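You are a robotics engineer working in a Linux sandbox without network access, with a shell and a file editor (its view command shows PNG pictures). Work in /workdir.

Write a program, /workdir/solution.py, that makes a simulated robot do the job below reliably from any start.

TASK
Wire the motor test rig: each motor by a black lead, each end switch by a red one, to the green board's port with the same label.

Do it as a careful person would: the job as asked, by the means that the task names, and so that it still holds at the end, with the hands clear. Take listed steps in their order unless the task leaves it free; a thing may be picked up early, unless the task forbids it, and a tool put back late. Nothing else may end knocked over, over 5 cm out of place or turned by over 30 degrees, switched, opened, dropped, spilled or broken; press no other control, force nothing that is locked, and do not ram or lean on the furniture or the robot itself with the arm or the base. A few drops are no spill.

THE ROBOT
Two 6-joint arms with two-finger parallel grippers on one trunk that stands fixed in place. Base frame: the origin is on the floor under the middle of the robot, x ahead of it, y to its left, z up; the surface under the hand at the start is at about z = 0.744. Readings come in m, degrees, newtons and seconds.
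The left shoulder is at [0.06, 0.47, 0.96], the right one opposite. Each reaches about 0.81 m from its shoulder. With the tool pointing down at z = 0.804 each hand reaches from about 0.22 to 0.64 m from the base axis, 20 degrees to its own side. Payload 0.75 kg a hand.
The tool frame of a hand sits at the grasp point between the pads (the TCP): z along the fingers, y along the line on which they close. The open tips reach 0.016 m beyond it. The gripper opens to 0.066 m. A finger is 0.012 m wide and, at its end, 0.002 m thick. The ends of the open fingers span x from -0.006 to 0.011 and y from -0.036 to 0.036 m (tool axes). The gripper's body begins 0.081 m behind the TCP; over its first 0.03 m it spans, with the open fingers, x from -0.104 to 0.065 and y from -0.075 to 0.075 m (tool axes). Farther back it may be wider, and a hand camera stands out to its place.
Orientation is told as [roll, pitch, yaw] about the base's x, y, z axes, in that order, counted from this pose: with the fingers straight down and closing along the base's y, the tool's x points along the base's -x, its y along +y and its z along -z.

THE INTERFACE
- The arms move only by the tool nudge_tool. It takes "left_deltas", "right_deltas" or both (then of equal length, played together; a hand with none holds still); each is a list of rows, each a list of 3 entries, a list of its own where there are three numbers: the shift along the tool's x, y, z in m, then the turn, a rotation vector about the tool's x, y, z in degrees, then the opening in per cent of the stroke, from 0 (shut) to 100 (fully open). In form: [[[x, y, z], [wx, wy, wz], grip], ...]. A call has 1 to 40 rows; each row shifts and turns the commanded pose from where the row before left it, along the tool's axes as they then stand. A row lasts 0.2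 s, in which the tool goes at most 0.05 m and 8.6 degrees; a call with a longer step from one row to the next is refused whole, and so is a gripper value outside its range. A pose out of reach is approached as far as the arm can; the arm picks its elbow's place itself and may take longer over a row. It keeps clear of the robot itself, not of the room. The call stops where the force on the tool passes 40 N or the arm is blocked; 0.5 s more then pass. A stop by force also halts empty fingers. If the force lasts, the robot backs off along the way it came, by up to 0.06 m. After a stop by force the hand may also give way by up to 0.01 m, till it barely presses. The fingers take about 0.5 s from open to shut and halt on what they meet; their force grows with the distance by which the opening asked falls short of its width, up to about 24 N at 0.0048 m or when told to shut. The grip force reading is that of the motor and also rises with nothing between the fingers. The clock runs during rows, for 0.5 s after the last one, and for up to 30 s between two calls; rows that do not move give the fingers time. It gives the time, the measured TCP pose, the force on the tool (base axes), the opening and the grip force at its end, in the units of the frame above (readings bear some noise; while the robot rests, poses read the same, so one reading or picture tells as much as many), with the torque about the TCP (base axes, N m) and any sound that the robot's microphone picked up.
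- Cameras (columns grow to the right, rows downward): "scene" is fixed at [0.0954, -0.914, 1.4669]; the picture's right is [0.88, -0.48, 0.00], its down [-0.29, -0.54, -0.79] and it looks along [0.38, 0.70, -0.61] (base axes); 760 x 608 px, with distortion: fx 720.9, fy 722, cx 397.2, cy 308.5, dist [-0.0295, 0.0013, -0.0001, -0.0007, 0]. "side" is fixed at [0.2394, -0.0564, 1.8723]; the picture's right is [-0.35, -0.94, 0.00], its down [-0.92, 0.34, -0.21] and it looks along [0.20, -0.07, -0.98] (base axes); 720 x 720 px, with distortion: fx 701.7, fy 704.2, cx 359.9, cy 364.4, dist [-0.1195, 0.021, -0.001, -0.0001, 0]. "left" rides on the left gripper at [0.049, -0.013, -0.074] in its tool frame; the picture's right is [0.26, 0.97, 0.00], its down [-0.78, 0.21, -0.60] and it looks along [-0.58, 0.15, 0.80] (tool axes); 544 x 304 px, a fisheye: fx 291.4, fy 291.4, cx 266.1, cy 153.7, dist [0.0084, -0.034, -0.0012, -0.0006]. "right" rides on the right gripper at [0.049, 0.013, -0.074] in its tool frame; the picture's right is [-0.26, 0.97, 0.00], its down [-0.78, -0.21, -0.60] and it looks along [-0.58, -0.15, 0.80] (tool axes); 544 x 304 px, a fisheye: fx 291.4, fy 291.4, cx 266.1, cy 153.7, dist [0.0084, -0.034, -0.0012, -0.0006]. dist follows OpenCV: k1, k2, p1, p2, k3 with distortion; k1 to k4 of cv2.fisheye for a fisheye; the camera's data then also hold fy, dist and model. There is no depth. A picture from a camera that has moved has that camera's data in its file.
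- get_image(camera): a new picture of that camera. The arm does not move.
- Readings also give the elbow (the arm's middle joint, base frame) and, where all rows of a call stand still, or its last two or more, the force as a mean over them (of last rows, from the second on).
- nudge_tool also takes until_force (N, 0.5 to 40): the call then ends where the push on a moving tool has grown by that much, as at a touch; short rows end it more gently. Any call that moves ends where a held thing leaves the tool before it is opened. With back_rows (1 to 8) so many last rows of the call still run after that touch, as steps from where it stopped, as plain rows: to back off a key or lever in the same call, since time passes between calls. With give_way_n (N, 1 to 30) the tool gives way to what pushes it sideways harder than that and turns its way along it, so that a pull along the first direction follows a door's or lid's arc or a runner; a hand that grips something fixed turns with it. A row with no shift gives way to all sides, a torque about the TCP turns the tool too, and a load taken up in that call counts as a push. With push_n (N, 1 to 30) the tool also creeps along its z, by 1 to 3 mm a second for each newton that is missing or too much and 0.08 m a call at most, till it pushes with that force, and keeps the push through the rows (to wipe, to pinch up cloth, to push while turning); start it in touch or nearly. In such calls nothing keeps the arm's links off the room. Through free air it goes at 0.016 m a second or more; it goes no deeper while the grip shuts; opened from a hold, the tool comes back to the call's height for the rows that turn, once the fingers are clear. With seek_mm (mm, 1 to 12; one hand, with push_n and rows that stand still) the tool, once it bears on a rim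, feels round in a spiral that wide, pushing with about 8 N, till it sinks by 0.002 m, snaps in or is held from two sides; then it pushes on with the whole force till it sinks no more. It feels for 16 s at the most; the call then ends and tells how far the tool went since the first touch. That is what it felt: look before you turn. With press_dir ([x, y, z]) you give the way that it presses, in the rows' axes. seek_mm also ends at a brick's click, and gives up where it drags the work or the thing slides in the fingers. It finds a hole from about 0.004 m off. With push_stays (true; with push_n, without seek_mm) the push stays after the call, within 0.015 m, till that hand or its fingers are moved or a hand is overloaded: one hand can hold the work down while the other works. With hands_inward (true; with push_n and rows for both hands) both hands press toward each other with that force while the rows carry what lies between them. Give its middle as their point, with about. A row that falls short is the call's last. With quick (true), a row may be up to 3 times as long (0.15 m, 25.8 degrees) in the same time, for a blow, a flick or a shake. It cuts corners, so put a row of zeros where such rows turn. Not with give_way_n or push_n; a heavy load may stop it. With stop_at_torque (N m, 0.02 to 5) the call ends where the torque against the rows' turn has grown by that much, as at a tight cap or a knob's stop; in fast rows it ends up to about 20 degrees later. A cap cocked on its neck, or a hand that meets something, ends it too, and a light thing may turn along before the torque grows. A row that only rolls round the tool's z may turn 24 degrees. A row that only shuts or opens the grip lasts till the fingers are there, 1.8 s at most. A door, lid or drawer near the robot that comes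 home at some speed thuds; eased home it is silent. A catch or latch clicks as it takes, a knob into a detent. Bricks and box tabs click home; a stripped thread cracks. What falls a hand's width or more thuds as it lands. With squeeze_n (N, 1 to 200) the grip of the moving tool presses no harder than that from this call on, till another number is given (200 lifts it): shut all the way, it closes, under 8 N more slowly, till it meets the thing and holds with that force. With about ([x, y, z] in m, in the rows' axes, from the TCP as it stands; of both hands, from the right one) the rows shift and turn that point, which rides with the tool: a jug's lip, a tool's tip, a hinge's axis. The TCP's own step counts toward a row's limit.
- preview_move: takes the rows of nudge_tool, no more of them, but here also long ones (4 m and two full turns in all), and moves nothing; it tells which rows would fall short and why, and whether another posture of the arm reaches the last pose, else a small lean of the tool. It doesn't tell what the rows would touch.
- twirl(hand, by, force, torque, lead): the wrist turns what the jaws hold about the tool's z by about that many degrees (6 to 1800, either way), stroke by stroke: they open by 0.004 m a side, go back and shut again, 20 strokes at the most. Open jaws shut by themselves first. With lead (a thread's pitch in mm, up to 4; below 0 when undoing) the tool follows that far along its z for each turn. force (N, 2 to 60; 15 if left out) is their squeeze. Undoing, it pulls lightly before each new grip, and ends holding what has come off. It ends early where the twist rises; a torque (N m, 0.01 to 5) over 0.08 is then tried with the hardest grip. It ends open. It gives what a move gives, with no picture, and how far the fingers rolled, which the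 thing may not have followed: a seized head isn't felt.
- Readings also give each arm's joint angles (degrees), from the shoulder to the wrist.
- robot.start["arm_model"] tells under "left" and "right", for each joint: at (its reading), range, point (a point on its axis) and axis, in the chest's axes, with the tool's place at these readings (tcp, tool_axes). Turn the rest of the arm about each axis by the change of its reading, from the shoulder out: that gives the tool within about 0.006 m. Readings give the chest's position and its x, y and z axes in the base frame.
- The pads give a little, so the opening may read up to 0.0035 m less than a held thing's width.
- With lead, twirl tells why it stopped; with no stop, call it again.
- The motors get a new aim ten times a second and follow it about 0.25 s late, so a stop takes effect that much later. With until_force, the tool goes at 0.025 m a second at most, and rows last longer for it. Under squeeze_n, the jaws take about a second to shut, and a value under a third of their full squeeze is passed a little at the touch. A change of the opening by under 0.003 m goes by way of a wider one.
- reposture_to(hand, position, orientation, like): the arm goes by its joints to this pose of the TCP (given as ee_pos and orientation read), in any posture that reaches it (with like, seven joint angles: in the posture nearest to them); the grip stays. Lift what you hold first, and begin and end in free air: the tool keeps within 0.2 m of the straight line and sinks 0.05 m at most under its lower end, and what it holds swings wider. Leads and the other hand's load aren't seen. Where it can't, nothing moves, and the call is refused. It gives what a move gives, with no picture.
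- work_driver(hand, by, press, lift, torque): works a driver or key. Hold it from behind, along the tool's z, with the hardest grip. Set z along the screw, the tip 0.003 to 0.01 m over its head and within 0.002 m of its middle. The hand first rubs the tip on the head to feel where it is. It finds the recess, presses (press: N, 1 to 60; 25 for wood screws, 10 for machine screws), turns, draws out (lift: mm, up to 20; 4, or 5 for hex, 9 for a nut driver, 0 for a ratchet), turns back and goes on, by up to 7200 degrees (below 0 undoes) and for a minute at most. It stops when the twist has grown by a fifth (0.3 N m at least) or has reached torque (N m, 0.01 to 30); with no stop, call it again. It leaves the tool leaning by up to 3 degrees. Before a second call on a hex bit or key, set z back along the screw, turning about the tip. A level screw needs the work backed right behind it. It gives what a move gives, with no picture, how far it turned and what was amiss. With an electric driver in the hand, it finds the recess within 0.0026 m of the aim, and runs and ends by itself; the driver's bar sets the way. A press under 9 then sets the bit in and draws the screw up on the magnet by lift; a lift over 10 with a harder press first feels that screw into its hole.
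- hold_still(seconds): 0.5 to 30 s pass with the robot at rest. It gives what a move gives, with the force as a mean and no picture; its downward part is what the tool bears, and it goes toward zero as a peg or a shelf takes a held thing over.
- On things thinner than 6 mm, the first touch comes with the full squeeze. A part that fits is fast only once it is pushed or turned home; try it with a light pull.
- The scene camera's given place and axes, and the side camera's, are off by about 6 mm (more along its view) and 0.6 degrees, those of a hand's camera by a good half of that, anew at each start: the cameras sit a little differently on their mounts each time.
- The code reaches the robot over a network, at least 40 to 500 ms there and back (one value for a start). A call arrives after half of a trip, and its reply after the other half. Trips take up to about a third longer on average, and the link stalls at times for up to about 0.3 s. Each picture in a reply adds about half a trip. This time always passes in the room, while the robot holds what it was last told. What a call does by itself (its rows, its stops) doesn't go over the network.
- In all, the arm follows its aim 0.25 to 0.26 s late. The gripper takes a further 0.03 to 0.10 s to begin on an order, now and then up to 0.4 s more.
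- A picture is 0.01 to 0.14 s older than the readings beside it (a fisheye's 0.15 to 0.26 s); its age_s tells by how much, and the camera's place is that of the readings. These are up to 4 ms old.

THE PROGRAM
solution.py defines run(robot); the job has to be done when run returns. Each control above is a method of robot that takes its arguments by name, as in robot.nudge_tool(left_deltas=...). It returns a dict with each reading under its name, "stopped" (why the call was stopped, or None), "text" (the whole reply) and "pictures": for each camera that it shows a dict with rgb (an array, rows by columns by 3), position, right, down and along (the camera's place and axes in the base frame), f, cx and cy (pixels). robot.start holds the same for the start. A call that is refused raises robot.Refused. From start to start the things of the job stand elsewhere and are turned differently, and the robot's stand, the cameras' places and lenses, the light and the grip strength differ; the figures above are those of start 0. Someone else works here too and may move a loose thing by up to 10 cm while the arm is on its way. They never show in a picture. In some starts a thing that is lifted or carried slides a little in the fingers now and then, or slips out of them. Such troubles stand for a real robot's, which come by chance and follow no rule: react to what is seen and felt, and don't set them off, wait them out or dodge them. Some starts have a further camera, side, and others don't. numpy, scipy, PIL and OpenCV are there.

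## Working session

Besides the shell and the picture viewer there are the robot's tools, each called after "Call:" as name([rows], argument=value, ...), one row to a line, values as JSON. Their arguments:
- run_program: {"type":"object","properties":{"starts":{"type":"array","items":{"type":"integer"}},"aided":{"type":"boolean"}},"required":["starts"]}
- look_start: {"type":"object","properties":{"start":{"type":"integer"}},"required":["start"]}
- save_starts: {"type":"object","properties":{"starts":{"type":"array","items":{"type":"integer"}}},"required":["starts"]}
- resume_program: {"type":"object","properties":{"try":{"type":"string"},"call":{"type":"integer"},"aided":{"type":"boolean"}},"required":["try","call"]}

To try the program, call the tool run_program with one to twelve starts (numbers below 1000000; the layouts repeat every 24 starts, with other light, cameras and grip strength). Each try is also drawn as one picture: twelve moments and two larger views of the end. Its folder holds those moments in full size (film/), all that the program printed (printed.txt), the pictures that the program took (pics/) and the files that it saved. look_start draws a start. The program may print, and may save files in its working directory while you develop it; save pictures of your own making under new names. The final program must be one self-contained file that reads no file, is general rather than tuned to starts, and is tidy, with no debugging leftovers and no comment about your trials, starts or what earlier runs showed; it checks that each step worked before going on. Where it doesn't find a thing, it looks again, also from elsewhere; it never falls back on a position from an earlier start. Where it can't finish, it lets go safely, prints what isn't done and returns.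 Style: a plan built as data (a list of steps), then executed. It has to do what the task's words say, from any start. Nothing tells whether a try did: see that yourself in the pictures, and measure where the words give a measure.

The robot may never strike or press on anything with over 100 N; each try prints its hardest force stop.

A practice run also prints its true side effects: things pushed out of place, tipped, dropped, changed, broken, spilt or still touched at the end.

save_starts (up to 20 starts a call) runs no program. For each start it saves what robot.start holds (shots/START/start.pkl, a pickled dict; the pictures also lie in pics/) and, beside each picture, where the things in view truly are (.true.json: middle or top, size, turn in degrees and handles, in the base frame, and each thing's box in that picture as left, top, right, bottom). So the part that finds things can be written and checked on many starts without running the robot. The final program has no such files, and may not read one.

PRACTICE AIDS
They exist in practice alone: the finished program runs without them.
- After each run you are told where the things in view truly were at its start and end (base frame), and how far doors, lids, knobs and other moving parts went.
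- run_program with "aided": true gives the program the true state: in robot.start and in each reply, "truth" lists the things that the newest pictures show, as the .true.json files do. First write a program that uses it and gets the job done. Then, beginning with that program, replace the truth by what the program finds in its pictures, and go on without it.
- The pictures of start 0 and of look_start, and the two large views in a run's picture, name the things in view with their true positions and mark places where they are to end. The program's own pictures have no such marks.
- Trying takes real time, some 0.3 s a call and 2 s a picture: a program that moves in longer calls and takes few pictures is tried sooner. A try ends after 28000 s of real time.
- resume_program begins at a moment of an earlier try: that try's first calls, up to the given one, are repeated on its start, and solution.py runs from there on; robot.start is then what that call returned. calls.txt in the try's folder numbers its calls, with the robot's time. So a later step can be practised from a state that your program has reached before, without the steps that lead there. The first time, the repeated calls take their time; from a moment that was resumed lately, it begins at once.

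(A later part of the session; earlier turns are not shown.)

```bash
cd /workdir; grep -h PROBE runs/025*/log.txt; TR=1 python3 stats.py 025 | cut -c1-420; grep -h TEXT runs/025*/log.txt | head -5 | cut -c1-300
```

```text
PROBE z 0.025370393958358606
PROBE z 0.02494342274887984
PROBE z 0.025824194951816648
PROBE z 0.025763502148203665
PROBE z 0.025253565242948084
PROBE z 0.025421353543337077
== runs/025_start0/log.txt
 STOP#39:row 4 (right hand): the force on the too
#40 P5: s058 v8 n12/12 ov1.00 ov1.00 ov-1.00 TOP pick B85,378h103Gm90t0c0.0 L90 ! the arm falls short
#82 P5: s099 v8 n12/12 ov1.00 ov-1.00 TOP pick B210,-60h94Gm90t0c0.0 R90 LAY267,-120,201,-484
#120 P5: s137 v8 n12/12 ov-1.00 pick r116,116h-87Gs88t0c1.8 ! the arm falls short
#159 P5: s177 v8 n12/10 ov-1.00 ov-1.00 ov1.00 ov-1.00 ov1.00 ov-1.00 ov-1.00 ov-1.00 TOP pick r163,-266h-110Gm90t0c1.8 R90 LAY201,-300,179,39
#206 P5: s223 v8 n12/10 ov-0.87 ov0.87 ov1.00 ov-1.00 ov-1.00 ov-1.00 TOP pick r183,276h174Gm90t0c0.0 LAY201,570,201,230 ! the fingers hold no plug
== runs/025_start1/log.txt
#40 P5: s057 v8 n12/12 ov1.00 ov-1.00 TOP pick B164,265h87Gm57t0c0.8 ! the arm falls short
#79 P5: s096 v8 n12/12 ov-1.00 pick r93,-13h-110Gs63t0c0.9 R59 T[3.8,2.1,1.6],90/90 61/18/80 T[3.8,2.8,1.9],49/51 58/17/76 UP38 T[3.6,2.8,1.3],20/22>42 T[-0.3,3.1,1.4],19/2 MISS[-6,-3,-7] T[-1.4,3.,,8.4],69/32 60/15/70 T[2.8,2.4,1.8],69/50 68/16/73 UP38 T[1.7,3.1,0.2],41/22>36 T[-2.3,3.1,2.,],43/0 MISS[4,1,-8] T[-0.4,3.3,11.,],98/25 19/9/43 12/8/47 T[-6.8,2.4,8.1],98/9 21/10/40 21/10/41 T[-8.3,2.8,6.4],89/0 T[-7.2,2.
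#177 P5: s195 v8 n12/12 ov-1.00 pick r152,-148h-104Gs63t0c0.0 R63 T[5.,,2.,-0.6],90/90 64/14/74 T[4.4,2.6,0.3],54/55 66/13/68 UP38 T[4.5,3.,0.9],26/26>42 T[-0.4,2.1,1.,],32/2 MISS[-5,-5,-5] T[-0.1,2.6,6.3],75/31 60/10/61 T[1.2,3.1,2.5],75/50 63/11/65 UP38 T[0.5,3.8,0.7],47/22>38 T[-2.3,2.9,1.2],50/0 MISS[-17,2,-11] T[-1.,,3.1,6.2],89/28 58/9/47 65/11/50 T[0.2,3.,4.7],88/47 61/10/53 UP38 T[-1.4,3.7,2.2],61/20>38 T[-3.
== runs/025_start14/log.txt
#31 P5: s048 v8 n12/12 ov1.00 ov-1.00 TOP pick B98,406h106Gm90t0c0.0 L90 LAY223,570,245,201
#67 P5: s085 v8 n12/12 pick r126,103h-95Gm70t0c0.5 ! the arm falls short
#104 P5: s121 v8 n12/10 ov0.16 ov-0.16 TOP pick r216,-234h-116Gm90t0c0.0 R90 LAY223,-240,157,-574
#145 P5: s162 v8 n12/12 pick r206,-273h74Gm90t0c0.0 R90 LAY201,-330,223,9
#178 P5: s196 v8 n12/10 ov1.00 ov-0.95 ov-1.00 ov1.00 ov0.72 ov-1.00 TOP pick B216,-429h-104Gm90t0c0.0 R90 LAY135,-420,157,-51
#214 P5: s231 v8 n12/10 ov0.74 ov-0.53 TOP pick r225,-300h-137Gm90t0c0.0 R-90 LAY245,-600,201,-263
#256 P5: s273 v8 n12/10 pick r90,-321h-98Gs88t0c3.5 R88 T[60.6,-72.3,-33.6],90/83 90/17/67 T[119.,,12.3,-74.6],83/80 89/17/70 UP38 T[92.1,10.5,-38.,],84/51>39 T[121.1,,8.9,-42.2],86/0 T[115.7,10.7,-70.9],86/29 23/15/37 15/3/50 LAY245,-270,223,69 ! the plug sits badly in the fingers
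#313 P5: s331 v8 n12/8 ov0.27 ov-0.20 ov0.05 ov-0.05 TOP pick r271,-229h-83Gm126t35c2.6 ! the plug isn't where it was seen
== runs/025_start17/log.txt
 STOP#38:row 4 (right hand): the force on the too
#39 P5: s057 v8 n12/12 ov1.00 ov1.00 ov1.00 TOP pick B228,413h71Gm90t0c0.0 ! the arm falls short
#84 P5: s101 v8 n12/12 ov1.00 TOP pick B182,21h101Gm90t0c0.0 R90 LAY201,210,157,-157
#119 P5: s136 v8 n12/12 pick r119,14h-97Gs63t0c0.0 R63 T[0.6,-0.3,0.5],91/92 64/15/77 T[1.,-0.3,1.1],52/54 63/15/76 UP38 T[1.,0.2,0.4],24/25>38 T[-0.,-0.3,0.3],4/0 snap[0,-1,-6]
#171 P4: s188 v8 n11/10 pick r268,46h72Gs68t0c2.1 R62 T[24.2,-123.,,-26.5],90/89 65/14/82 T[27.8,-98.4,-96.7],6/55 66/14/77 UP38 T[-21.6,-97.9,-13.5],6/27>39 T[,4.,-101.9,-12.8],6/0 snap[0,-1,-6]
#225 P7: s242 v8 n10/8 pick B244,171h83Gs59t0c0.3 LAY201,-180,223,189 ! the fingers hold no plug
#259 P7: s277 v8 n10/8 pick B225,195h88Gs59t0c0.3 LAY245,-210,223,159 ! the fingers hold no plug
== runs/025_start22/log.txt
#40 P5: s057 v8 n12/12 ov1.00 TOP pick B132,-34h81Gm90t0c0.0 R90 LAY201,-480,223,-111
#80 P5: s098 v8 n12/12 pick r130,67h-89Gs88t0c2.7 ! the arm falls short
#118 P5: s135 v8 n12/12 pick r137,-148h-113Gs63t0c0.0 R63 T[4.1,-0.3,-0.1],63/62 65/15/72 T[4.5,0.3,0.6],55/55 65/15/71 UP38 T[3.6,1.4,0.2],27/27>38 T[-0.5,0.4,0.7],28/0 T[0.1,0.5,6.7],70/28 56/11/54 T[1.6,1.4,1.2],70/46 63/12/60 UP38 T[0.9,0.7,-0.4],42/18>39 T[-0.8,1.5,0.7],43/0 T[0.6,1.4,4.4],75/29 62/11/60 T[0.7,1.6,2.,],75/51 62/11/62 UP38 T[-0.2,1.8,0.9],48/24>39 T[-2.,,1.3,0.6],46/0 T[-1.2,1.4,5.5],80/30 60/10/
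#222 P5: s240 v8 n12/12 pick r153,-172h-96Gs63t0c0.9 R63 T[3.7,0.9,1.,],91/90 63/14/73 T[3.8,0.4,0.,],56/53 67/15/70 UP38 T[3.7,1.,-0.4],28/24>44 T[2.1,0.9,0.9],19/4 snap[0,-1,-5]
#277 P4: s294 v8 n11/10 pick r104,-398h112Gs63t0c0.0 R63 LAY135,-210,135,130
#308 P4: s325 v8 n11/10 pick r106,-400h118Gs63t0c0.0 R64 LAY135,-210,135,130
#340 P4: s357 v8 n11/10 pick r108,-398h116Gs63t0c0.0 R63 LAY135,-210,135,130
#369 P4: s386 v8 n11/10 pick r107,-399h115Gs63t0c0.0 R63 LAY135,-210,135,130
#400 P4: s417 v8 n11/10 pick r105,-400h123Gs63t0c0.0 R63 LAY135,-210,135,130
#430 P4:
== runs/025_start7/log.txt
#31 P5: s048 v8 n12/12 pick r126,94h-91Gm70t0c1.4 ! the arm falls short
#64 P5: s081 v8 n12/12 pick r134,-191h-115Gs63t0c0.0 R63 T[-1.2,-0.2,1.1],62/62 64/16/71 T[-1.7,0.,,0.5],54/55 66/16/73 UP38 T[-2.,,0.3,0.3],25/26>39 T[-1.6,0.2,-0.2],3/0 snap[-2,-3,-7]
#116 P4: s133 v8 n11/10 pick r95,67h90Gs68t0c2.1 R69 T[62.,,24.9,-27.5],90/90 68/16/64 T[25.4,-99.2,-91.6],0/59 71/16/65 UP38 T[-24.4,-101.2,-14.,],0/30>38 T[,4.8,-103.7,-12.6],0/0 snap[0,1,-5]
#165 P7: s182 v8 n10/8 ov0.35 pick B174,444h86Gs63t0c0.0 L63 T[-3.8,1.7,-0.4],90/91 64/15/76 T[-3.,-0.8,0.9],53/55 65/15/70 UP38 T[-3.3,-0.4,0.2],24/26>38 T[-4.,-0.4,0.3],2/0 snap[-3,4,-7]
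#220 P2: s237 v8 n9/6 pick B168,8h-71Gs88t20c4.6 SWING ! the fingers hold no plug
#252 P2: s269 v8 n9/6 pick B142,-16h-69Gs88t0c2.7 R88 T[-0.8,-2.7,0.7],79/77 85/18/73 T[-2.1,0.,,0.8],81/75 85/18/76 UP38 T[-2.4,-0.2,0.6],53/47>37 T[-11.9,,0.1,,4.7],54/1 T[-8.3,-0.5,9.8],87/27 52/13/49 66/15/51 T[-9.2,0.2,7.6],87/42 61/14/55 UP36 T[-11.6,,0.6,,3.3],62/16>33 T[-14.7,-0.2,,3.8],65/0 SHORT T[-12.5,-0.2,,8.4],89/23 33/10/46 61/14/52 T[-9.4,-0.1,5.2],90/23 34/10/46 60/14/51 T[-11.,,-0.1,,1.9],67/0 T[-8.
  TEXT ["right hand out of reach, approached as far as the arm can: row 5 (row 5: the arm would meet the robot's body; short by 0.0 m and 0.0 degrees)"]
```

```bash
cd /workdir && for s in 1 22; do grep -m1 -A32 "set_upright" runs/025_start$s/log.txt | cut -c1-230; echo; done; grep -h -B3 "falls short" runs/025_start{0,1,7}/log.txt | grep -v "^<\|Another"| cut -c1-200 | head -20
```

```text
> #110 set_upright(5,38) 
    #111 nud r 5  [0.4101, -0.2497, 0.8164] [1.8, -37.6, 5.3] F [-1.9, -1.0, 1.5] op 0.0119 q [-91.8, 19.5, 121.7] t 274.8
     err [-1.   6.2 -1. ] goal [ 53.5 -49.5  61.3]
    #112 nud r 4  [0.4282, -0.2557, 0.8163] [0.1, -38.6, 6.6] F [-2.1, -1.3, 1.3] op 0.0119 q [-93.0, 19.6, 119.8] t 276.3
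     err [ 2.  -0.4  1.1] goal [ 68.5 -49.5  59.3]
    #113 look r 31 1.00 s1 [-0.5  0.7 -0.5] pinch [ 71.8 -49.9  61.5] TRUE d[3.6 2.8 1.3] yaw -88.0 tilt 20 mine tilt 22
    #114 nud r 3  [0.4241, -0.2553, 0.8117] [0.5, -37.9, 5.4] F [-0.2, -0.2, 0.5] op 0.0119 q [-92.3, 19.7, 120.5] t 277.9
    #115 nud r 3  [0.4241, -0.2561, 0.8085] [0.8, -37.8, 5.1] F [-1.8, 0.3, 1.7] op 0.0119 q [-93.9, 19.7, 122.5] t 279.1
     err [-1.8 -0.9 -2.6] goal [ 68.5 -49.5  55.3]
    #116 nud r 4  [0.4239, -0.256, 0.7988] [-0.3, -37.8, 6.4] F [-0.5, -1.6, 1.9] op 0.0119 q [-97.8, 20.1, 125.8] t 280.6
    #117 nud r 3  [0.4233, -0.2531, 0.7995] [0.7, -37.7, 6.2] F [2.6, 2.3, -2.5] op 0.0119 q [-98.8, 19.4, 126.9] t 281.8
    #118 nud r 3  [0.4229, -0.2557, 0.8003] [-0.5, -37.9, 7.2] F [2.6, 2.3, -1.3] op 0.0119 q [-98.8, 20.0, 126.2] t 283.1
     err [-0.9 -0.7 -0.2] goal [ 67.  -49.5  45.3]
    #119 nud r 2 {'squeeze_n': 5} [0.4226, -0.2559, 0.8009] [-0.4, -37.9, 7.0] F [1.7, 1.2, -2.1] op 0.0128 q [-98.2, 20.0, 125.7] t 284.1
    #120 nud r 9  [0.4126, -0.2549, 0.8042] [0.3, -38.2, 5.4] F [2.3, 0.4, -1.2] op 0.0128 q [-97.8, 21.3, 128.0] t 286.6
     err [2.5 0.  1.9] goal [ 53.3 -49.5  47. ]
    #121 nud r 4  [0.4114, -0.2546, 0.8038] [0.5, -38.4, 5.3] F [1.2, -0.7, 2.8] op 0.0128 q [-99.1, 21.4, 129.5] t 288.0
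     err [1.6 0.4 1.6] goal [ 53.3 -49.5  47. ]
    #122 nud r 3  [0.4114, -0.2544, 0.8036] [-0.1, -38.3, 6.4] F [0.4, -1.3, 6.9] op 0.0128 q [-98.8, 21.3, 128.4] t 289.3
     err [1.6 0.6 1.4] goal [ 53.3 -49.5  47. ]
    #123 nud r 3  [0.4116, -0.2543, 0.8039] [-0.3, -38.3, 6.4] F [0.6, -1.3, 2.5] op 0.0128 q [-97.9, 21.4, 127.6] t 290.6
     err [1.6 0.6 1.6] goal [ 53.3 -49.5  47. ]
    #124 nud r 3 {'squeeze_n': 200} [0.4117, -0.2533, 0.8043] [0.2, -38.4, 6.0] F [-0.3, 0.1, 0.5] op 0.0122 q [-98.8, 21.3, 128.6] t 291.8
    #125 nud r 5  [0.4142, -0.2519, 0.8153] [0.3, -38.0, 5.7] F [-0.9, 0.8, -1.8] op 0.0122 q [-90.9, 20.9, 120.5] t 293.4
     err [-0.1  3.2  0.6] goal [ 56.7 -49.5  58.6]
   upright b42
> #125 press_home(5,38) 
    #126 nud r 4  [0.3979, -0.2534, 0.8116] [-0.9, -39.6, 7.3] F [2.7, 1.6, -0.4] op 0.0122 q [-99.3, 23.4, 130.0] t 294.9
     err [-0.5  1.3 -1.1] goal [ 42.3 -49.5  57.7]
    #127 look r 105 0.70 s1 [-0.5  0.3 -0.7] pinch [ 43.1 -48.   57.9] TRUE d[-0.3  3.1  1.4] yaw -88.0 tilt 19 mine tilt 2
    #128 nud r 3  [0.3964, -0.2558, 0.8042] [-0.3, -39.3, 6.3] F [0.9, 0.3, 1.1] op 0.0122 q [-102.4, 23.5, 134.2] t 296.5
    #129 nud r 3  [0.397, -0.2557, 0.8063] [-0.1, -39.4, 6.1] F [1.5, 0.6, -1.3] op 0.0122 q [-101.9, 23.4, 133.7] t 297.8
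    #130 nud r 3  [0.3983, -0.2546, 0.8113] [0.2, -40.0, 6.1] F [1.2, 0.3, -2.3] op 0.0122 q [-102.0, 23.5, 133.5] t 299.0

> #147 set_upright(5,38) 
    #148 nud r 5  [0.4167, -0.1766, 0.8101] [0.3, -37.7, 1.0] F [-2.2, -2.0, 1.6] op 0.0122 q [-68.3, 30.1, 108.6] t 372.5
     err [-1.6 -3.2 -0.9] goal [ 55.2 -49.9  56.8]
    #149 nud r 4  [0.4336, -0.1747, 0.8086] [0.3, -37.7, 1.0] F [-2.0, -1.8, -0.3] op 0.0122 q [-67.1, 29.4, 105.6] t 374.0
     err [ 0.1 -1.4 -0.6] goal [ 70.2 -49.9  54.8]
    #150 look r 29 1.00 s0 [-0.3  0.1 -0.2] pinch [ 71.9 -52.5  55.1] TRUE d[3.6 1.4 0.2] yaw -90.0 tilt 27 mine tilt 27
    #151 nud r 3  [0.4339, -0.1749, 0.8041] [0.0, -37.6, 1.4] F [-2.0, -1.2, 1.0] op 0.0121 q [-67.9, 29.2, 106.2] t 376.0
     err [ 0.6 -1.6 -1.1] goal [ 70.2 -49.9  50.8]
    #152 nud r 5  [0.431, -0.1738, 0.795] [-0.1, -38.0, 1.7] F [1.1, 0.3, 1.3] op 0.0121 q [-71.3, 28.9, 110.1] t 377.7
     err [-0.4 -0.4  0.2] goal [ 68.7 -49.9  40.8]
    #153 nud r 2 {'squeeze_n': 5} [0.4303, -0.1737, 0.7943] [0.0, -37.8, 1.6] F [0.4, -0.1, 0.6] op 0.0124 q [-71.1, 28.8, 110.1] t 378.8
    #154 nud r 9  [0.4191, -0.1728, 0.8013] [0.2, -38.2, 1.0] F [2.8, 2.4, -2.5] op 0.0124 q [-71.0, 30.0, 111.5] t 381.4
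     err [1.5 0.6 3.8] goal [ 55.1 -49.9  43.5]
    #155 nud r 5  [0.4179, -0.1737, 0.799] [0.3, -37.8, 0.8] F [1.3, 0.0, 5.8] op 0.0124 q [-70.6, 29.7, 111.5] t 383.1
     err [ 0.2 -0.3  1.4] goal [ 55.1 -49.9  43.5]
    #156 nud r 3 {'squeeze_n': 200} [0.418, -0.1734, 0.799] [0.6, -37.9, 0.5] F [-0.3, 0.2, 3.8] op 0.012 q [-71.0, 29.6, 112.1] t 384.5
    #157 nud r 6  [0.419, -0.1714, 0.8114] [0.7, -37.9, 0.8] F [0.3, -0.4, -2.5] op 0.012 q [-68.0, 30.2, 108.4] t 386.4
     err [-0.6  2.   2.1] goal [ 56.7 -49.9  55. ]
   upright b38
> #157 press_home(5,38) 
    #158 nud r 4  [0.4045, -0.1742, 0.8097] [0.7, -37.9, 0.5] F [2.8, 1.6, -2.4] op 0.0119 q [-69.5, 30.6, 111.8] t 387.9
     err [-1.2 -0.7  1.6] goal [ 43.1 -49.9  54.1]
    #159 look r 97 0.86 s1 [-0.   0.2 -0.3] pinch [ 43.5 -51.6  56.5] TRUE d[-0.5  0.4  0.7] yaw -91.0 tilt 28 mine tilt 0
    #160 nud r 3  [0.4057, -0.1735, 0.8063] [0.9, -38.3, 0.6] F [-1.8, -2.1, 1.1] op 0.0119 q [-71.4, 30.4, 113.7] t 389.8
    #161 nud r 3  [0.406, -0.1737, 0.8039] [0.3, -38.0, 1.0] F [-1.3, -2.5, 1.8] op 0.0119 q [-71.0, 30.6, 113.1] t 391.1
    #162 nud r 3  [0.4046, -0.1724, 0.8043] [0.3, -38.2, 0.9] F [1.2, 1.2, -2.5] op 0.0119 q [-71.0, 30.8, 113.4] t 392.6
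     err [-1.   1.  -0.6] goal [ 43.1 -49.9  51.1]
    #163 nud r 5 {'push_n': 14, 'seek_mm': 4} [0.4105, -0.1692, 0.7947] [2.5, -40.1, -0.8] F [4.4, 2.3, 7.3] op 0.0119 q [-79.1, 30.1, 122.6] t 411.0
< press_home False
    #164 nud r 5  [0.4035, -0.1737, 0.8094] [1.1, -38.5, 1.0] F [1.7, 2.2, -2.6] op 0.0119 q [-71.9, 30.2, 113.9] t 412.7
    #165 rep r 0  [0.4036, -0.1742, 0.8095] [0.9, -38.5, 1.0] F [0.7, -0.9, 0.2] op 0.0119 q [-71.9, 30.3, 113.8] t 413.7
    #166 nud r 16  [0.4187, -0.1767, 0.8451] [-0.2, -11.6, 1.0] F [-2.9, -2.0, 0.1] op 0.0119 q [-10.4, 48.6, 47.9] t 417.6
    #167 look r 109 0.87 s1 [-0.5  0.1 -0.3] pinch [ 44.2 -51.6  88.8] TRUE d[0.1 0.5 6.7] yaw -88.0 tilt 70 mine tilt 28

     err [-0.8  2.5 -1.1] goal [157.  461.3   4.5]
    #81 nud l 3 {'squeeze_n': 200} [0.4814, 0.282, 0.761] [-0.7, 1.8, -90.8] F [-3.6, 2.2, 0.7] op 0.0361 q [-1.8, 51.3, -65.0] t 216.9
    #82 nud l 6  [0.4768, 0.284, 0.7983] [-2.1, 2.5, -90.6] F [-0.3, 0.2, -1.9] op 0.0361 q [-1.7, 57.7, -65.0] t 218.7
--
     err [ 0.  -0.9  0.4] goal [223.  189.2   8.8]
    #158 nud r 3 {'squeeze_n': 200} [0.5458, -0.0026, 0.7649] [16.2, 24.1, -90.3] F [1.9, 1.0, 0.3] op 0.0358 q [8.5, 43.2, 131.1] t 423.9
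    #159 nud r 6  [0.5422, -0.0066, 0.7979] [14.7, 22.9, -90.8] F [-0.1, -0.3, -1.3] op 0.0358 q [7.9, 48.6, 132.0] t 426.0
--
     err [ 0.2 -0.   1.1] goal [135. 522.   5.]
    #78 nud l 3 {'squeeze_n': 200} [0.5072, 0.3001, 0.7554] [1.6, 30.9, 88.4] F [-1.8, -0.6, 1.7] op 0.036 q [41.3, 51.0, 68.0] t 205.5
    #79 nud l 6  [0.5047, 0.3002, 0.7925] [3.2, 30.7, 89.4] F [0.0, 0.2, -2.9] op 0.036 q [38.4, 55.5, 73.1] t 207.4
--
     err [-0.1  0.   0.1] goal [ 135.  -185.6    4.4]
    #63 nud r 3 {'squeeze_n': 200} [0.4522, -0.2716, 0.7537] [-0.6, 18.9, -101.1] F [-1.4, 0.5, 3.2] op 0.0362 q [31.1, 33.5, 95.0] t 168.3
    #64 nud r 6  [0.447, -0.2737, 0.7923] [-2.1, 18.1, -101.5] F [0.6, 0.3, -2.1] op 0.0362 q [26.5, 39.9, 100.7] t 170.3
```

```bash
cd /workdir; ls; wc -l parts/*.py
```

```text
__pycache__
build.sh
core.py
dbg.py
dev.py
ed.py
exp.py
lay.py
lay2.py
layouts.pkl
lean.py
lib.py
off.py
old
parts
pics
rigs.pkl
runs
sets.py
shots
solution.py
st1.pkl
start0
stats.py
sv.py
t1.py
t10.py
t11.py
t2.py
t3.py
t4.py
t5.py
t6.py
t7.py
t8.py
t9.py
v
   203 parts/p1_base.py
   168 parts/p2_models.py
   253 parts/p3_arm.py
    68 parts/p4_find.py
   270 parts/p5_leads.py
   180 parts/p6_room.py
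   671 parts/p7_job.py
  1813 total
```

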